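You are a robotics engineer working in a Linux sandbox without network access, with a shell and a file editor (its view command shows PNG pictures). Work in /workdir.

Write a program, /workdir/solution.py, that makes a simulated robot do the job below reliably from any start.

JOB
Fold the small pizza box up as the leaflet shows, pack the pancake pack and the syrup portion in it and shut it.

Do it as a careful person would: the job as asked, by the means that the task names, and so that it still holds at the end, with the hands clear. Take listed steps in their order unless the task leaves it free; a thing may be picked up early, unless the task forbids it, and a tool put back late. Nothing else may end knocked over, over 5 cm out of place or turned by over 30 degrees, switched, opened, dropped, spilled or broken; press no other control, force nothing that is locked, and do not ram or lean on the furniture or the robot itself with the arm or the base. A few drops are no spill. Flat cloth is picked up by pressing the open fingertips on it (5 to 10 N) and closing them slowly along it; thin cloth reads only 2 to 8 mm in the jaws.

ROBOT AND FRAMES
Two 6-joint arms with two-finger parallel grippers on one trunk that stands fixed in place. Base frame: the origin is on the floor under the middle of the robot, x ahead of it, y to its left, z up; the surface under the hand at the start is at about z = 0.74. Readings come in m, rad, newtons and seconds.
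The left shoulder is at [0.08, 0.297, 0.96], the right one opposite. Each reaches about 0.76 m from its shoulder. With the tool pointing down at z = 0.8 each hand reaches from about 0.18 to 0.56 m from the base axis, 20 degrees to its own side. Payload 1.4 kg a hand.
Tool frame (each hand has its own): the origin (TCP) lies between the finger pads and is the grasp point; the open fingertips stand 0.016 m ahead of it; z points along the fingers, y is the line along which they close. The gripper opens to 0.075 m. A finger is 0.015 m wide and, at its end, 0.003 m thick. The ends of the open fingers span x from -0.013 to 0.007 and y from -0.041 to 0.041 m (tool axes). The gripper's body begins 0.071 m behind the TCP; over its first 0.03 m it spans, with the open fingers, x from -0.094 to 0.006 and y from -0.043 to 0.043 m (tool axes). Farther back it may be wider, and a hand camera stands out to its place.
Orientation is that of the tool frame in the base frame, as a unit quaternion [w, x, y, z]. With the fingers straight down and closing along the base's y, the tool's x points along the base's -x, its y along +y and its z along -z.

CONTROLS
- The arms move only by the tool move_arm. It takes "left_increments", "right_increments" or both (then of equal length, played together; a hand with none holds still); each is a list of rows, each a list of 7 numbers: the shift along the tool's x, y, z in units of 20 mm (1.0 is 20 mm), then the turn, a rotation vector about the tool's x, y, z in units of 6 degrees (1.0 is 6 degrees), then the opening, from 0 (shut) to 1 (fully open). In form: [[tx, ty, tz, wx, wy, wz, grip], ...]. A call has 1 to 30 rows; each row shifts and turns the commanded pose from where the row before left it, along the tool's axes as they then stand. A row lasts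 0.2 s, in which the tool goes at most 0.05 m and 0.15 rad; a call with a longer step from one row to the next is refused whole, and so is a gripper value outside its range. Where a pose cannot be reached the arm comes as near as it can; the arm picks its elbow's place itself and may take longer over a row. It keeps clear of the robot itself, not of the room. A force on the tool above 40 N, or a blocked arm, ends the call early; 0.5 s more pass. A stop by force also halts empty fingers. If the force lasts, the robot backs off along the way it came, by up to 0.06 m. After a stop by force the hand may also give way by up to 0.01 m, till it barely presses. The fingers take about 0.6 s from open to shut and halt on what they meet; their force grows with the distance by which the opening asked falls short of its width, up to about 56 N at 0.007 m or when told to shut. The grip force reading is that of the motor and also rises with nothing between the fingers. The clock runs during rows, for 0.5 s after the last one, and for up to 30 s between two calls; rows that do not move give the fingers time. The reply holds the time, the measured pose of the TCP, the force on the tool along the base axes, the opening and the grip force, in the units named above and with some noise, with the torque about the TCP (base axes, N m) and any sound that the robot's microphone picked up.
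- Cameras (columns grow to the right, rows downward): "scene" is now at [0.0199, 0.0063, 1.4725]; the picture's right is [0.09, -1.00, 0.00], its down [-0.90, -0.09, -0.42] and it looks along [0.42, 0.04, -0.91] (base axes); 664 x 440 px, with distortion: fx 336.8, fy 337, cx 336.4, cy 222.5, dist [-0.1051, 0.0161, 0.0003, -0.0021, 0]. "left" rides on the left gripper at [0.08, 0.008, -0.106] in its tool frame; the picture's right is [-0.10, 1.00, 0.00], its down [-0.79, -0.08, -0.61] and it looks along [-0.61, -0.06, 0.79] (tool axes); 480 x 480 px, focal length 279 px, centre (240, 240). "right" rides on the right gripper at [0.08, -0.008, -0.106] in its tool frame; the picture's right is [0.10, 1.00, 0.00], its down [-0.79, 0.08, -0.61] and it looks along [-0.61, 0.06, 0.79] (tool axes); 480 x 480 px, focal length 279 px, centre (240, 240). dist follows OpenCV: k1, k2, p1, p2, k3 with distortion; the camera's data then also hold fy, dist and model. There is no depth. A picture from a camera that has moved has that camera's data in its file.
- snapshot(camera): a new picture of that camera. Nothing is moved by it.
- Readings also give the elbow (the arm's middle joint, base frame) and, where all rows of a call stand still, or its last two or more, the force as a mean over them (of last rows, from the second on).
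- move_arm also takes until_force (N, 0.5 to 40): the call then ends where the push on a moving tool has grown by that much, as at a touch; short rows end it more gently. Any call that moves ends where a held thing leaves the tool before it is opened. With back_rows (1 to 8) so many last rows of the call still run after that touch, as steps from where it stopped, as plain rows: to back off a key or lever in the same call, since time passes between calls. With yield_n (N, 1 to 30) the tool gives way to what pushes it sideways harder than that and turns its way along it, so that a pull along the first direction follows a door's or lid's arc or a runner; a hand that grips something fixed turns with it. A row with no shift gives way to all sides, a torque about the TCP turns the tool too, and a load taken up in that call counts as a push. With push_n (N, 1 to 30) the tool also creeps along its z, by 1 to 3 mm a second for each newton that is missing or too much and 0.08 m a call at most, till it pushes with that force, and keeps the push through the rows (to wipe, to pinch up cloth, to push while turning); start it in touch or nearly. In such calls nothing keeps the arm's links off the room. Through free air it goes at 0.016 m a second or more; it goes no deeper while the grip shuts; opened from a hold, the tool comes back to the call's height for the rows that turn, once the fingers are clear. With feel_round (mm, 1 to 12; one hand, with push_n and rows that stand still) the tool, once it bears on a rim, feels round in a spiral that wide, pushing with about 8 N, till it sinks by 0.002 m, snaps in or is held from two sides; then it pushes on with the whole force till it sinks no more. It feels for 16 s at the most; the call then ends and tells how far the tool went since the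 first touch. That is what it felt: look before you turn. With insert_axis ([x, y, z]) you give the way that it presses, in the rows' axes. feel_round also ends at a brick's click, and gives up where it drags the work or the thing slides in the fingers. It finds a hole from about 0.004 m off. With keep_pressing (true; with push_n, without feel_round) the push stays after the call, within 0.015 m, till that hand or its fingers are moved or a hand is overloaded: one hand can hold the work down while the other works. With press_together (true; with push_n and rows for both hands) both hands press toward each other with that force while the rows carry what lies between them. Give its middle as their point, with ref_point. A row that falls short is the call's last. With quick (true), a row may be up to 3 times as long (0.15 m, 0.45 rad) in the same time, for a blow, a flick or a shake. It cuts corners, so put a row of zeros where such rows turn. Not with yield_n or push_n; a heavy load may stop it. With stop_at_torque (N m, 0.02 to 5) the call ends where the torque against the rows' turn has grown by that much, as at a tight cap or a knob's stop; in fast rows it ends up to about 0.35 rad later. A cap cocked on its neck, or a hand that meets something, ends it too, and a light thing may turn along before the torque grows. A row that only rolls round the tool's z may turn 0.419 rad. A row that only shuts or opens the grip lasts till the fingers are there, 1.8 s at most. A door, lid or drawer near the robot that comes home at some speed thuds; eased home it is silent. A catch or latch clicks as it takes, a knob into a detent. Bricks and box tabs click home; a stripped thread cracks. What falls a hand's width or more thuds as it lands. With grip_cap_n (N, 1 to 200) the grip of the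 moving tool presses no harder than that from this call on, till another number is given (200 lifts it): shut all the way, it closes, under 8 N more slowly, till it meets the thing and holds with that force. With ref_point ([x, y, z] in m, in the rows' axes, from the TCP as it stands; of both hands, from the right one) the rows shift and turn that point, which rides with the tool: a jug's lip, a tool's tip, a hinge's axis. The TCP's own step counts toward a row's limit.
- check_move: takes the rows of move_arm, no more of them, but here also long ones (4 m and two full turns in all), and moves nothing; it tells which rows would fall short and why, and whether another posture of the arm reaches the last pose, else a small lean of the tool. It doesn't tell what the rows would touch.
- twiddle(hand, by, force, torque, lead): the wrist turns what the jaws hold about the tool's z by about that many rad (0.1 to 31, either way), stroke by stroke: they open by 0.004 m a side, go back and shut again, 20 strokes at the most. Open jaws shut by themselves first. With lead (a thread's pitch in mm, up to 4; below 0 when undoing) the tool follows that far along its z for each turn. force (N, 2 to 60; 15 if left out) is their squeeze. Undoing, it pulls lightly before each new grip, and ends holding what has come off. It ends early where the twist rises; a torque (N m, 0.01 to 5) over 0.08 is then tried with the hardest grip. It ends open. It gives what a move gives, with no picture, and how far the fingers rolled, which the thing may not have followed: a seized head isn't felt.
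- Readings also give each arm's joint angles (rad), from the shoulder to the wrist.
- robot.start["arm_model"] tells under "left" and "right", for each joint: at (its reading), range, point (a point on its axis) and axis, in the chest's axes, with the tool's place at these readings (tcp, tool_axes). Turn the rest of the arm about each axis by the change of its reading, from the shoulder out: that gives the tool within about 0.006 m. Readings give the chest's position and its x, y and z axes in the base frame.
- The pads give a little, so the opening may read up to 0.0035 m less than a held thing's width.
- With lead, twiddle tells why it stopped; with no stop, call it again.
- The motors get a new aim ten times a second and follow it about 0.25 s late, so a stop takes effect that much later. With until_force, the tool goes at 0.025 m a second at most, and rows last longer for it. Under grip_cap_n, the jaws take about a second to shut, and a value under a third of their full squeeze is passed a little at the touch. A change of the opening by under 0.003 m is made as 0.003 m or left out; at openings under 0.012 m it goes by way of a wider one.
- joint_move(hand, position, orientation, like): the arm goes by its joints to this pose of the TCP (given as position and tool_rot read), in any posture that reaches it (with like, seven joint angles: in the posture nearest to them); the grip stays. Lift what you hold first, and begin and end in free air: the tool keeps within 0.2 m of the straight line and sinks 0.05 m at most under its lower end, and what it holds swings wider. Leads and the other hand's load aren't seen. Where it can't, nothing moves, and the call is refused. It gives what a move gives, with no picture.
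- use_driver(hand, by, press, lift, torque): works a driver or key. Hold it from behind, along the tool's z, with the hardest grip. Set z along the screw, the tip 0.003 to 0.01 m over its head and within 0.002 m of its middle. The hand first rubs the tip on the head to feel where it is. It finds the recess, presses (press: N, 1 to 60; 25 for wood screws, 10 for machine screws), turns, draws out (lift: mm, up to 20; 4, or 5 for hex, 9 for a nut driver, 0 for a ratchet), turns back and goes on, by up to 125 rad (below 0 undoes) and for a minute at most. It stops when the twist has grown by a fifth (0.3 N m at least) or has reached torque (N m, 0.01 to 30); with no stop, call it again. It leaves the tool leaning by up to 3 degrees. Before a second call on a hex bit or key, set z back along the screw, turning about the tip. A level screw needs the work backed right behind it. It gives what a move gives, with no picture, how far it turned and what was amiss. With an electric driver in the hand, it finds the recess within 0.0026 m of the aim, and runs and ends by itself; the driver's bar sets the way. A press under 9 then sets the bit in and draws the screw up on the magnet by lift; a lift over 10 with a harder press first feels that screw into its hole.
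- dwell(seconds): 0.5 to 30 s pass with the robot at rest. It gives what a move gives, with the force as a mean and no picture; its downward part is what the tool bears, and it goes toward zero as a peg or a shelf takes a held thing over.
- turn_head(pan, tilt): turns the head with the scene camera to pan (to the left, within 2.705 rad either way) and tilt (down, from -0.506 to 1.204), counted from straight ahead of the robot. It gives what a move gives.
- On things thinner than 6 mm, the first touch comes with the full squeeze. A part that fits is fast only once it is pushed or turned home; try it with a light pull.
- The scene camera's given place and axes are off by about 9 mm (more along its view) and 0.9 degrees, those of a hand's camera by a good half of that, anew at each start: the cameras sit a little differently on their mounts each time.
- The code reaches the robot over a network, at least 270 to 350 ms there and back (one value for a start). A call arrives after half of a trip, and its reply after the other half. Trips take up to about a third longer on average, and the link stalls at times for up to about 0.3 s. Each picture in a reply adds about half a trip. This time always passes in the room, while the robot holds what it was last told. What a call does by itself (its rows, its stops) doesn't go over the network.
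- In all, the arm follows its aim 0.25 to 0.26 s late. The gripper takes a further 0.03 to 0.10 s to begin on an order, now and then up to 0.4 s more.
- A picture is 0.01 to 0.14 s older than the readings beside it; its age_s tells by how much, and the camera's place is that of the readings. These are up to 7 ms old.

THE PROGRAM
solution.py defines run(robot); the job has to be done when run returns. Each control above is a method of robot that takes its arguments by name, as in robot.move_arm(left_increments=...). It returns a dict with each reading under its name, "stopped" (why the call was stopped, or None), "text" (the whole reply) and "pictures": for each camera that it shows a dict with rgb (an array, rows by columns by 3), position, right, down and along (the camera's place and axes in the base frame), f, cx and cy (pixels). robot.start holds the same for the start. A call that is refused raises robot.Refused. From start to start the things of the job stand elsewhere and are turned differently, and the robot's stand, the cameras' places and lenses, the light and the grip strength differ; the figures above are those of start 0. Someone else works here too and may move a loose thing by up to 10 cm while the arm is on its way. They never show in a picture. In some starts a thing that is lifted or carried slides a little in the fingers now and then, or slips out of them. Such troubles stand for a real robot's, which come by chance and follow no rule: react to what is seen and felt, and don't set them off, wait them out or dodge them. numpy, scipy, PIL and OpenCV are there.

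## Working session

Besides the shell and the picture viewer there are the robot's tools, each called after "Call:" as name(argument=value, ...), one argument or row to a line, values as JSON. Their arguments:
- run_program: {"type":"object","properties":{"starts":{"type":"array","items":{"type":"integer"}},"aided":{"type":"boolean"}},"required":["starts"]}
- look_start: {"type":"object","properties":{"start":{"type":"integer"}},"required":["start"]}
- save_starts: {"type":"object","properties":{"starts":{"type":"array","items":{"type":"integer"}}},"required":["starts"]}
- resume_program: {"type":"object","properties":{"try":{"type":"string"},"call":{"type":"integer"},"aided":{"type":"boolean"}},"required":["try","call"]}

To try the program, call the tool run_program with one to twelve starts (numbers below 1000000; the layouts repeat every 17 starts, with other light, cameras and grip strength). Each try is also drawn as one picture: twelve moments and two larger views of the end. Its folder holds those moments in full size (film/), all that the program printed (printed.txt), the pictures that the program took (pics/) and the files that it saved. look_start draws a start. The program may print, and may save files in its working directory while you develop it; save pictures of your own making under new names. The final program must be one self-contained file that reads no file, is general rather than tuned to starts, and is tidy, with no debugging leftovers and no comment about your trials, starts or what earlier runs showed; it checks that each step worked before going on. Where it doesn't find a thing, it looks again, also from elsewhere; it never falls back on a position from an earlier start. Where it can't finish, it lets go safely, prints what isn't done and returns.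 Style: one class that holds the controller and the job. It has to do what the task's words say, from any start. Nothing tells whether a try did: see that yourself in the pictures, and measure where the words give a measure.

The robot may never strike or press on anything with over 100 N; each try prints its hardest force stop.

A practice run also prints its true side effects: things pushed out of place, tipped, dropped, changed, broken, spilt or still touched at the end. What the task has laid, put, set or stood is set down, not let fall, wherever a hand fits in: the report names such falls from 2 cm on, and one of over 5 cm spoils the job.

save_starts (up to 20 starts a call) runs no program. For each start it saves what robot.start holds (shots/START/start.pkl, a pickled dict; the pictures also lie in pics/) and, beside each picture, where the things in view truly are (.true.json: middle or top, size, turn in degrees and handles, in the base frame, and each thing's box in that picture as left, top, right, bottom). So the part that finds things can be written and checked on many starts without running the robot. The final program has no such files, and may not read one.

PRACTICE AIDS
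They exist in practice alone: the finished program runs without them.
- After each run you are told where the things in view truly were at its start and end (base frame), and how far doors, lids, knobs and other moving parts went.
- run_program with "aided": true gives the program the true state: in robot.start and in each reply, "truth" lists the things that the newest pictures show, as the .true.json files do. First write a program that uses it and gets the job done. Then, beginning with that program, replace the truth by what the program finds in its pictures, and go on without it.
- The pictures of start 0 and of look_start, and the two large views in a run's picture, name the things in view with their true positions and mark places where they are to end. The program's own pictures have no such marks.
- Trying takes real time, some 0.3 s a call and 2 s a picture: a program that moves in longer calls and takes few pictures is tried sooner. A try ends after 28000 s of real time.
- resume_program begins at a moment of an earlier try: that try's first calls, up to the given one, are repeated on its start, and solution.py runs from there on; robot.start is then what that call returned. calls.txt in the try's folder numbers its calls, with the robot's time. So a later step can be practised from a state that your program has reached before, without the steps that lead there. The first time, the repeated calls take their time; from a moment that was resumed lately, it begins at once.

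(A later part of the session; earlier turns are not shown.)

View /workdir/tmp/sheet150_0.png

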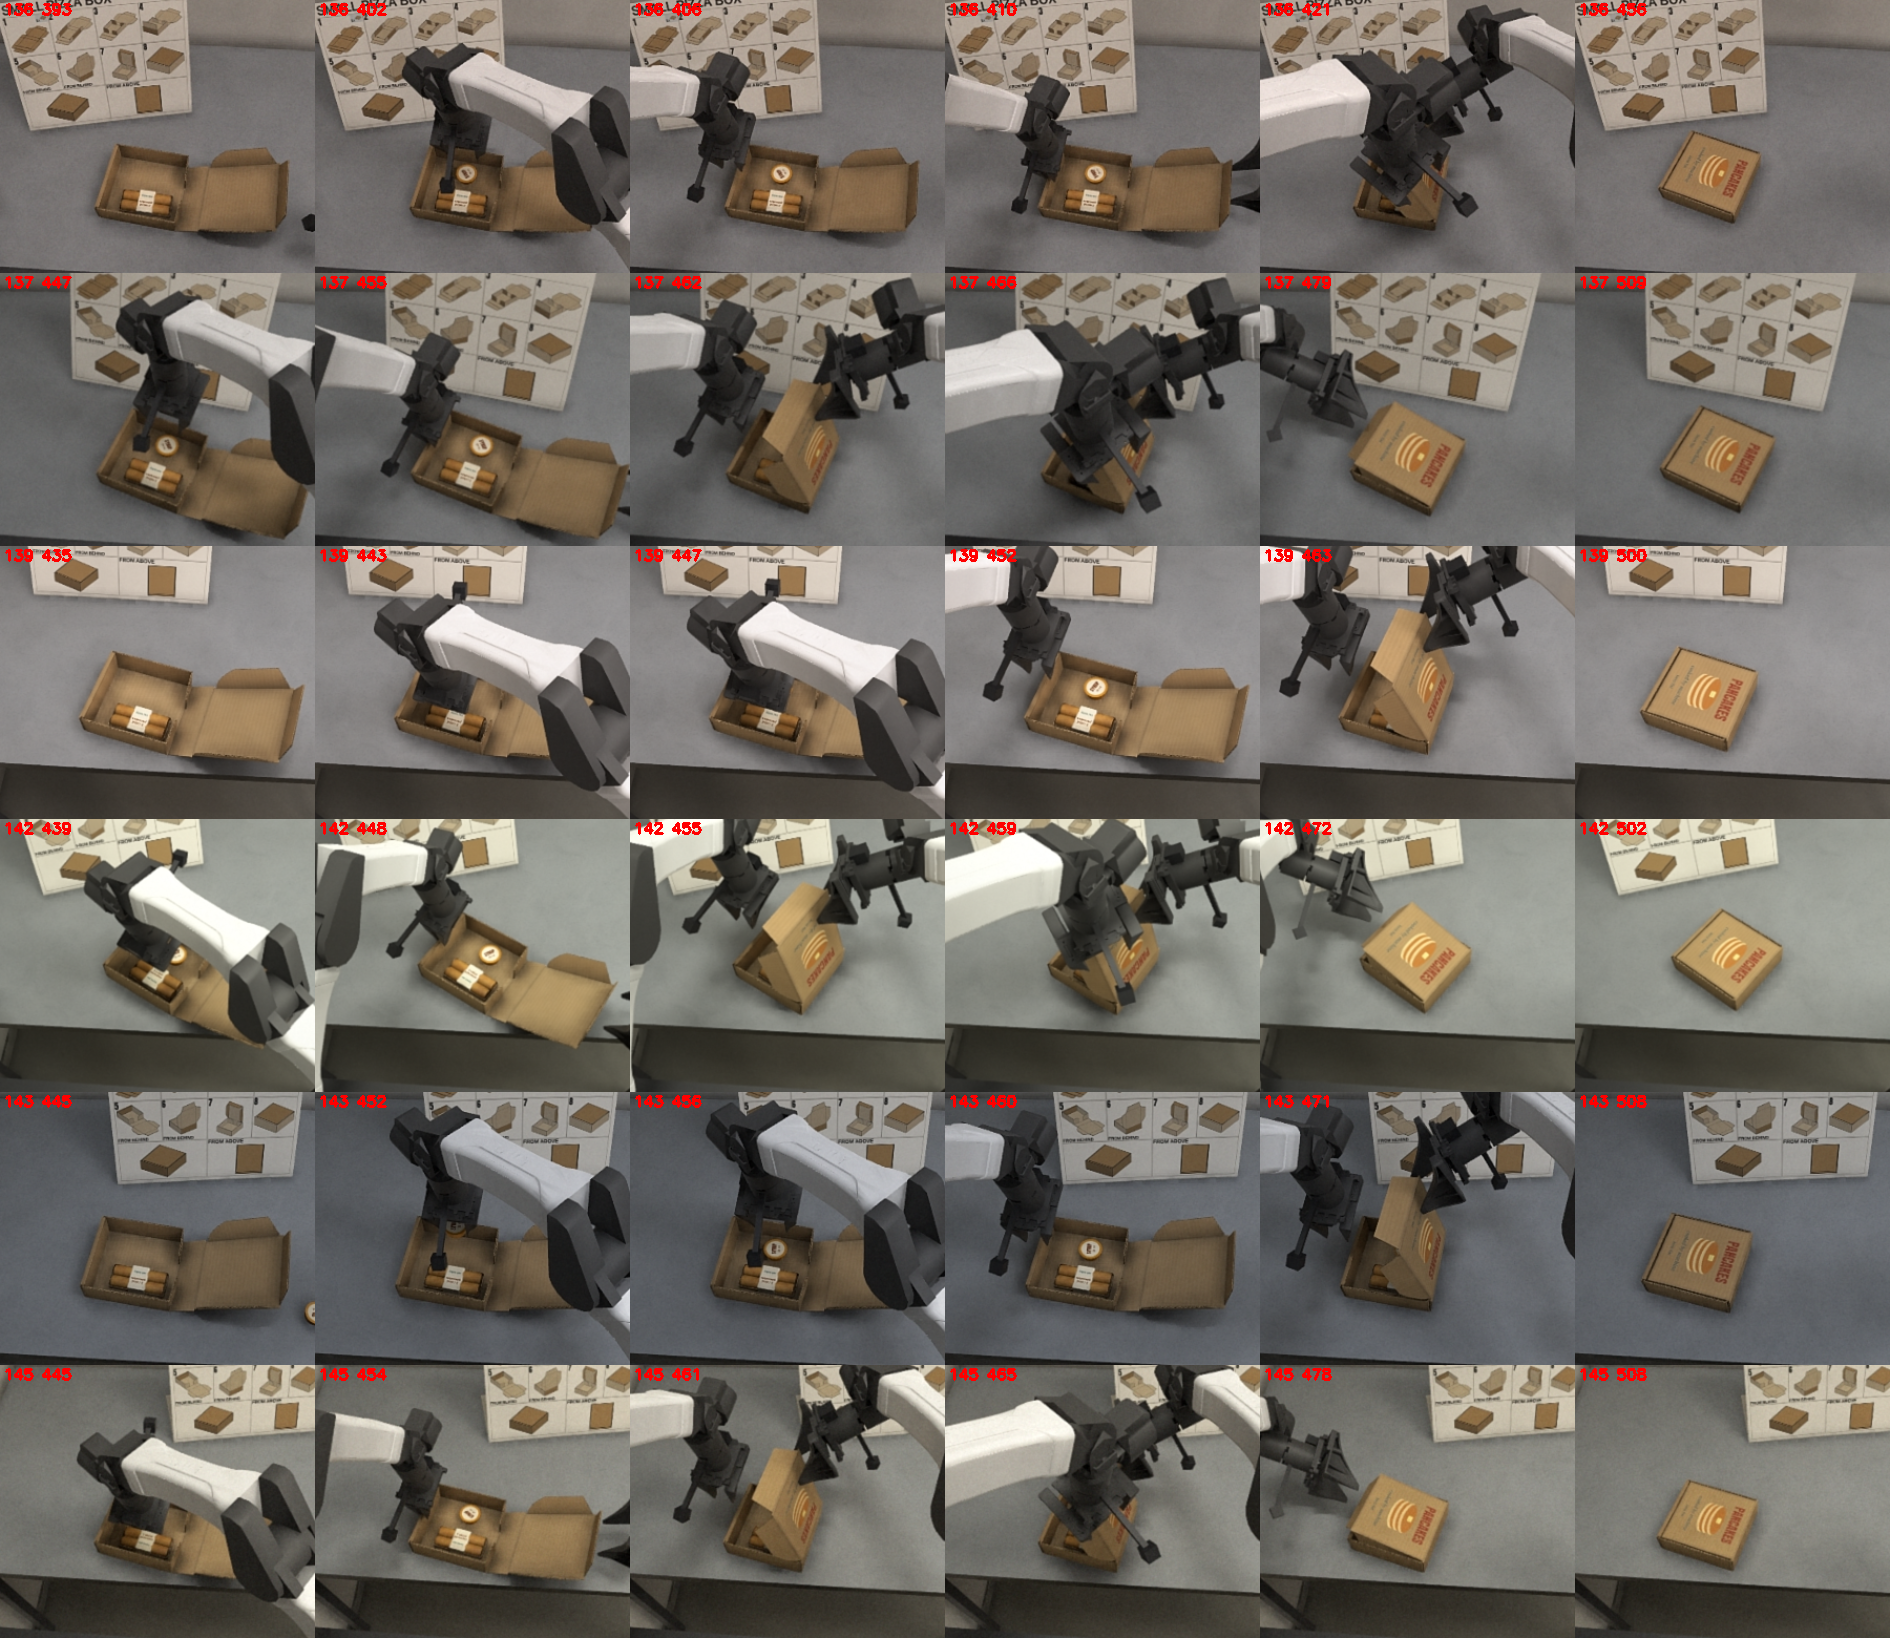

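View /workdir/tmp/sheet150_1.png

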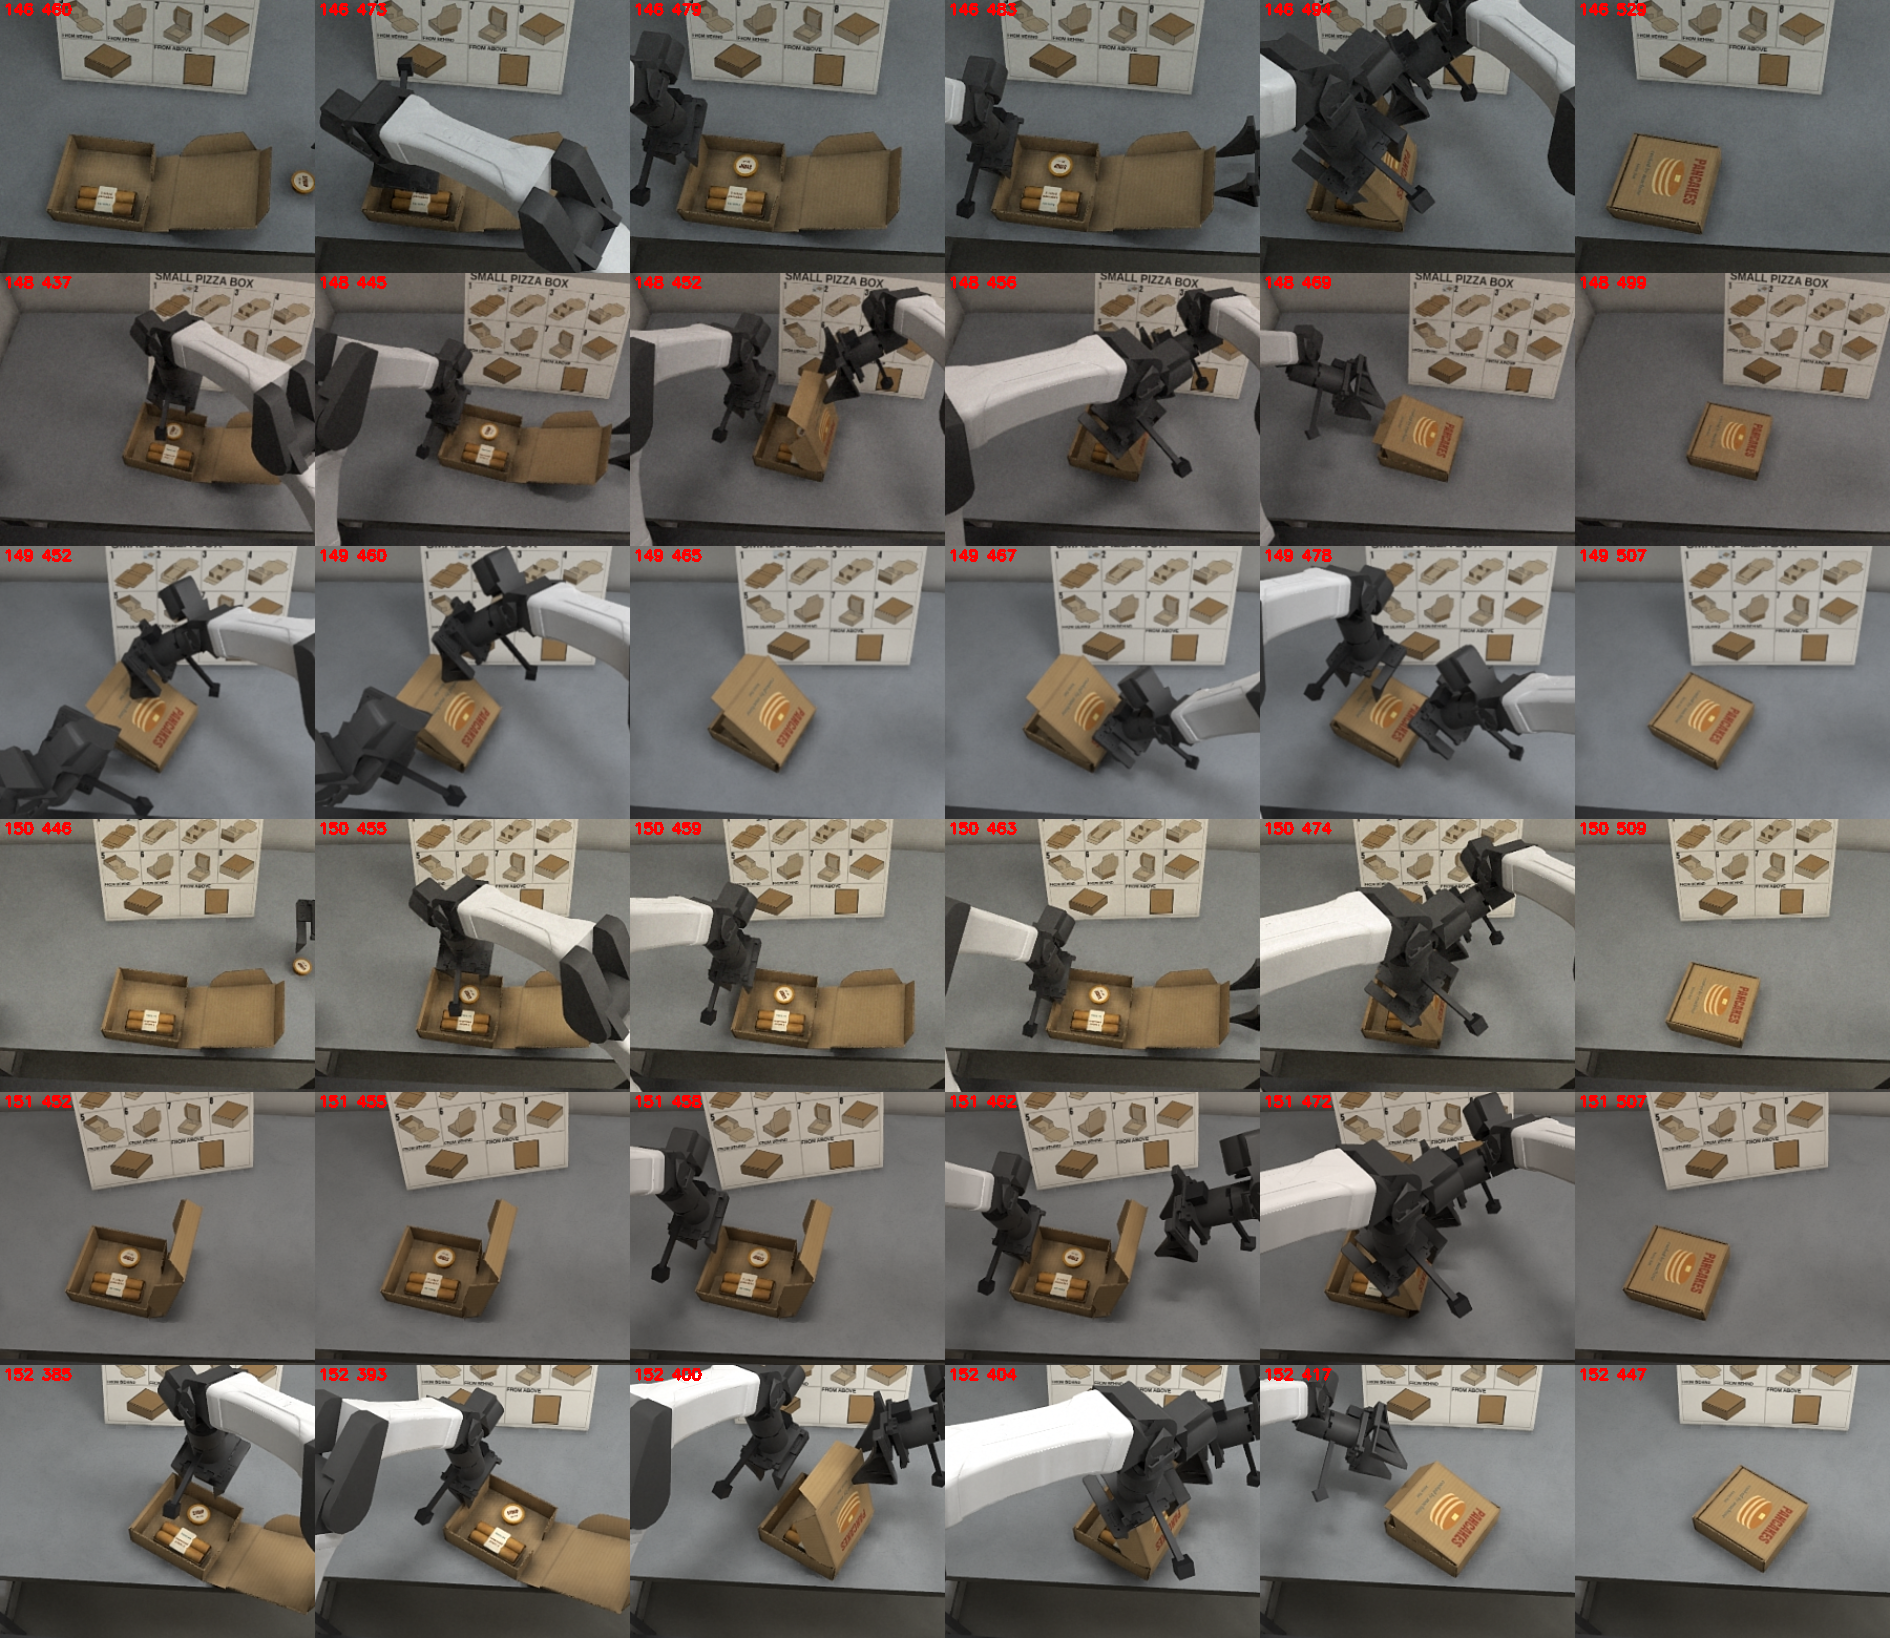

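```bash
cd /workdir && python3 - <<'EOF'
import glob, numpy as np, cv2
fs=sorted(glob.glob('runs/150_start149/pics/*_scene.png'))
fs=[f for f in fs if 345<=int(f.split('/')[-1][:3])<=445]
print(len(fs))
fs=fs[-20:]
ims=[]
for f in fs:
    im=cv2.resize(cv2.imread(f)[30:330,40:560],None,fx=0.9,fy=0.9)
    cv2.putText(im,f.split('/')[-1][:3],(3,14),0,0.5,(0,0,255),2); ims.append(im)
while len(ims)%4: ims.append(ims[0]*0)
cv2.imwrite('tmp/s149.png',np.vstack([np.hstack(ims[i:i+4]) for i in range(0,len(ims),4)]))
EOF
for d in runs/150_start*; do echo "$d: $(cat $d/printed.txt | tr '\n' ' ')"; done; grep -il "thud\|fell\|drop" runs/150_start*/*.txt; cmp solution.py final_v3.py && cmp solution.py runs/150_start149/solution.py && echo same; grep -n "open(\|pickle\|import \|truth" solution.py; grep -n -i "start [0-9]\|trial\|debug\|earlier run" solution.py
```

```text
25
runs/150_start136: While folding the second side up: a hand was stopped. The box is folded, packed and shut. 
runs/150_start137: The box is folded, packed and shut. 
runs/150_start139: The box is folded, packed and shut. 
runs/150_start142: The box is folded, packed and shut. 
runs/150_start143: The box is folded, packed and shut. 
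runs/150_start145: The box is folded, packed and shut. 
runs/150_start146: The box is folded, packed and shut. 
runs/150_start148: The box is folded, packed and shut. 
runs/150_start149: While folding the second side up: a hand was stopped. While packing the pancake pack: the pancake pack is not in the jaws. While shutting the lid: the box is not as expected. The box is folded, packed and shut. 
runs/150_start150: While locking the front wall: the way is blocked. The box is folded, packed and shut. 
runs/150_start151: While shutting the lid: the lid has caught. The box is folded, packed and shut. 
runs/150_start152: The box is folded, packed and shut. 
same
15:import collections
16:import contextlib
17:import itertools
18:import re
20:import cv2
21:import numpy as np
22:from scipy.optimize import least_squares
23:from scipy.sparse import coo_matrix
24:from scipy.sparse.csgraph import dijkstra
25:from scipy.spatial import cKDTree
26:from scipy.spatial.transform import Rotation
982:def reopen(wall, lid, flap, end, pitch):
2135:        way = Way(self.front, lambda pitch: reopen(*self.lid_angles(), end, pitch), product((15, 30, 0)))
```

View /workdir/tmp/s149.png

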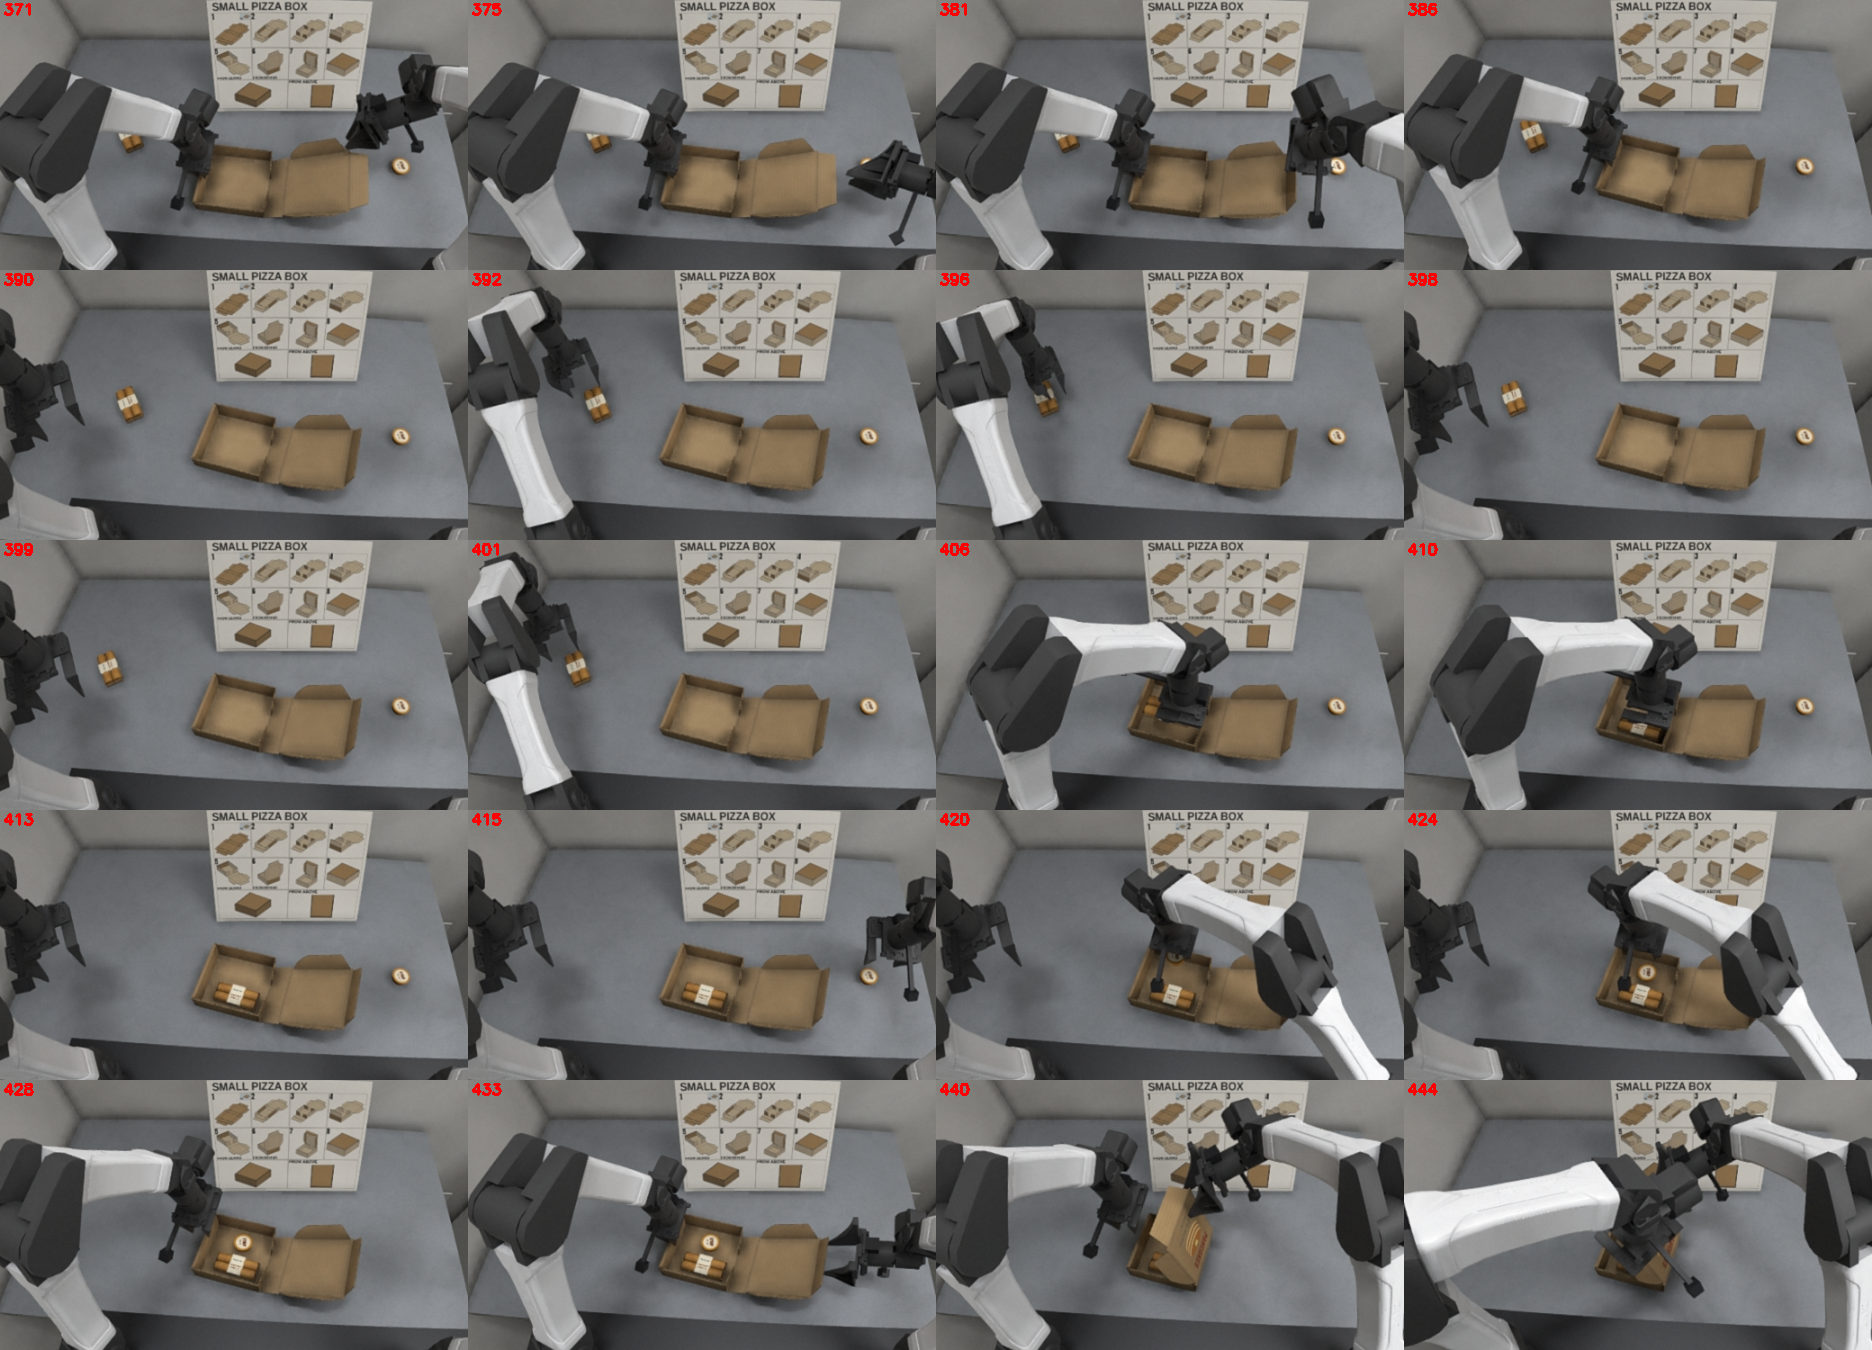

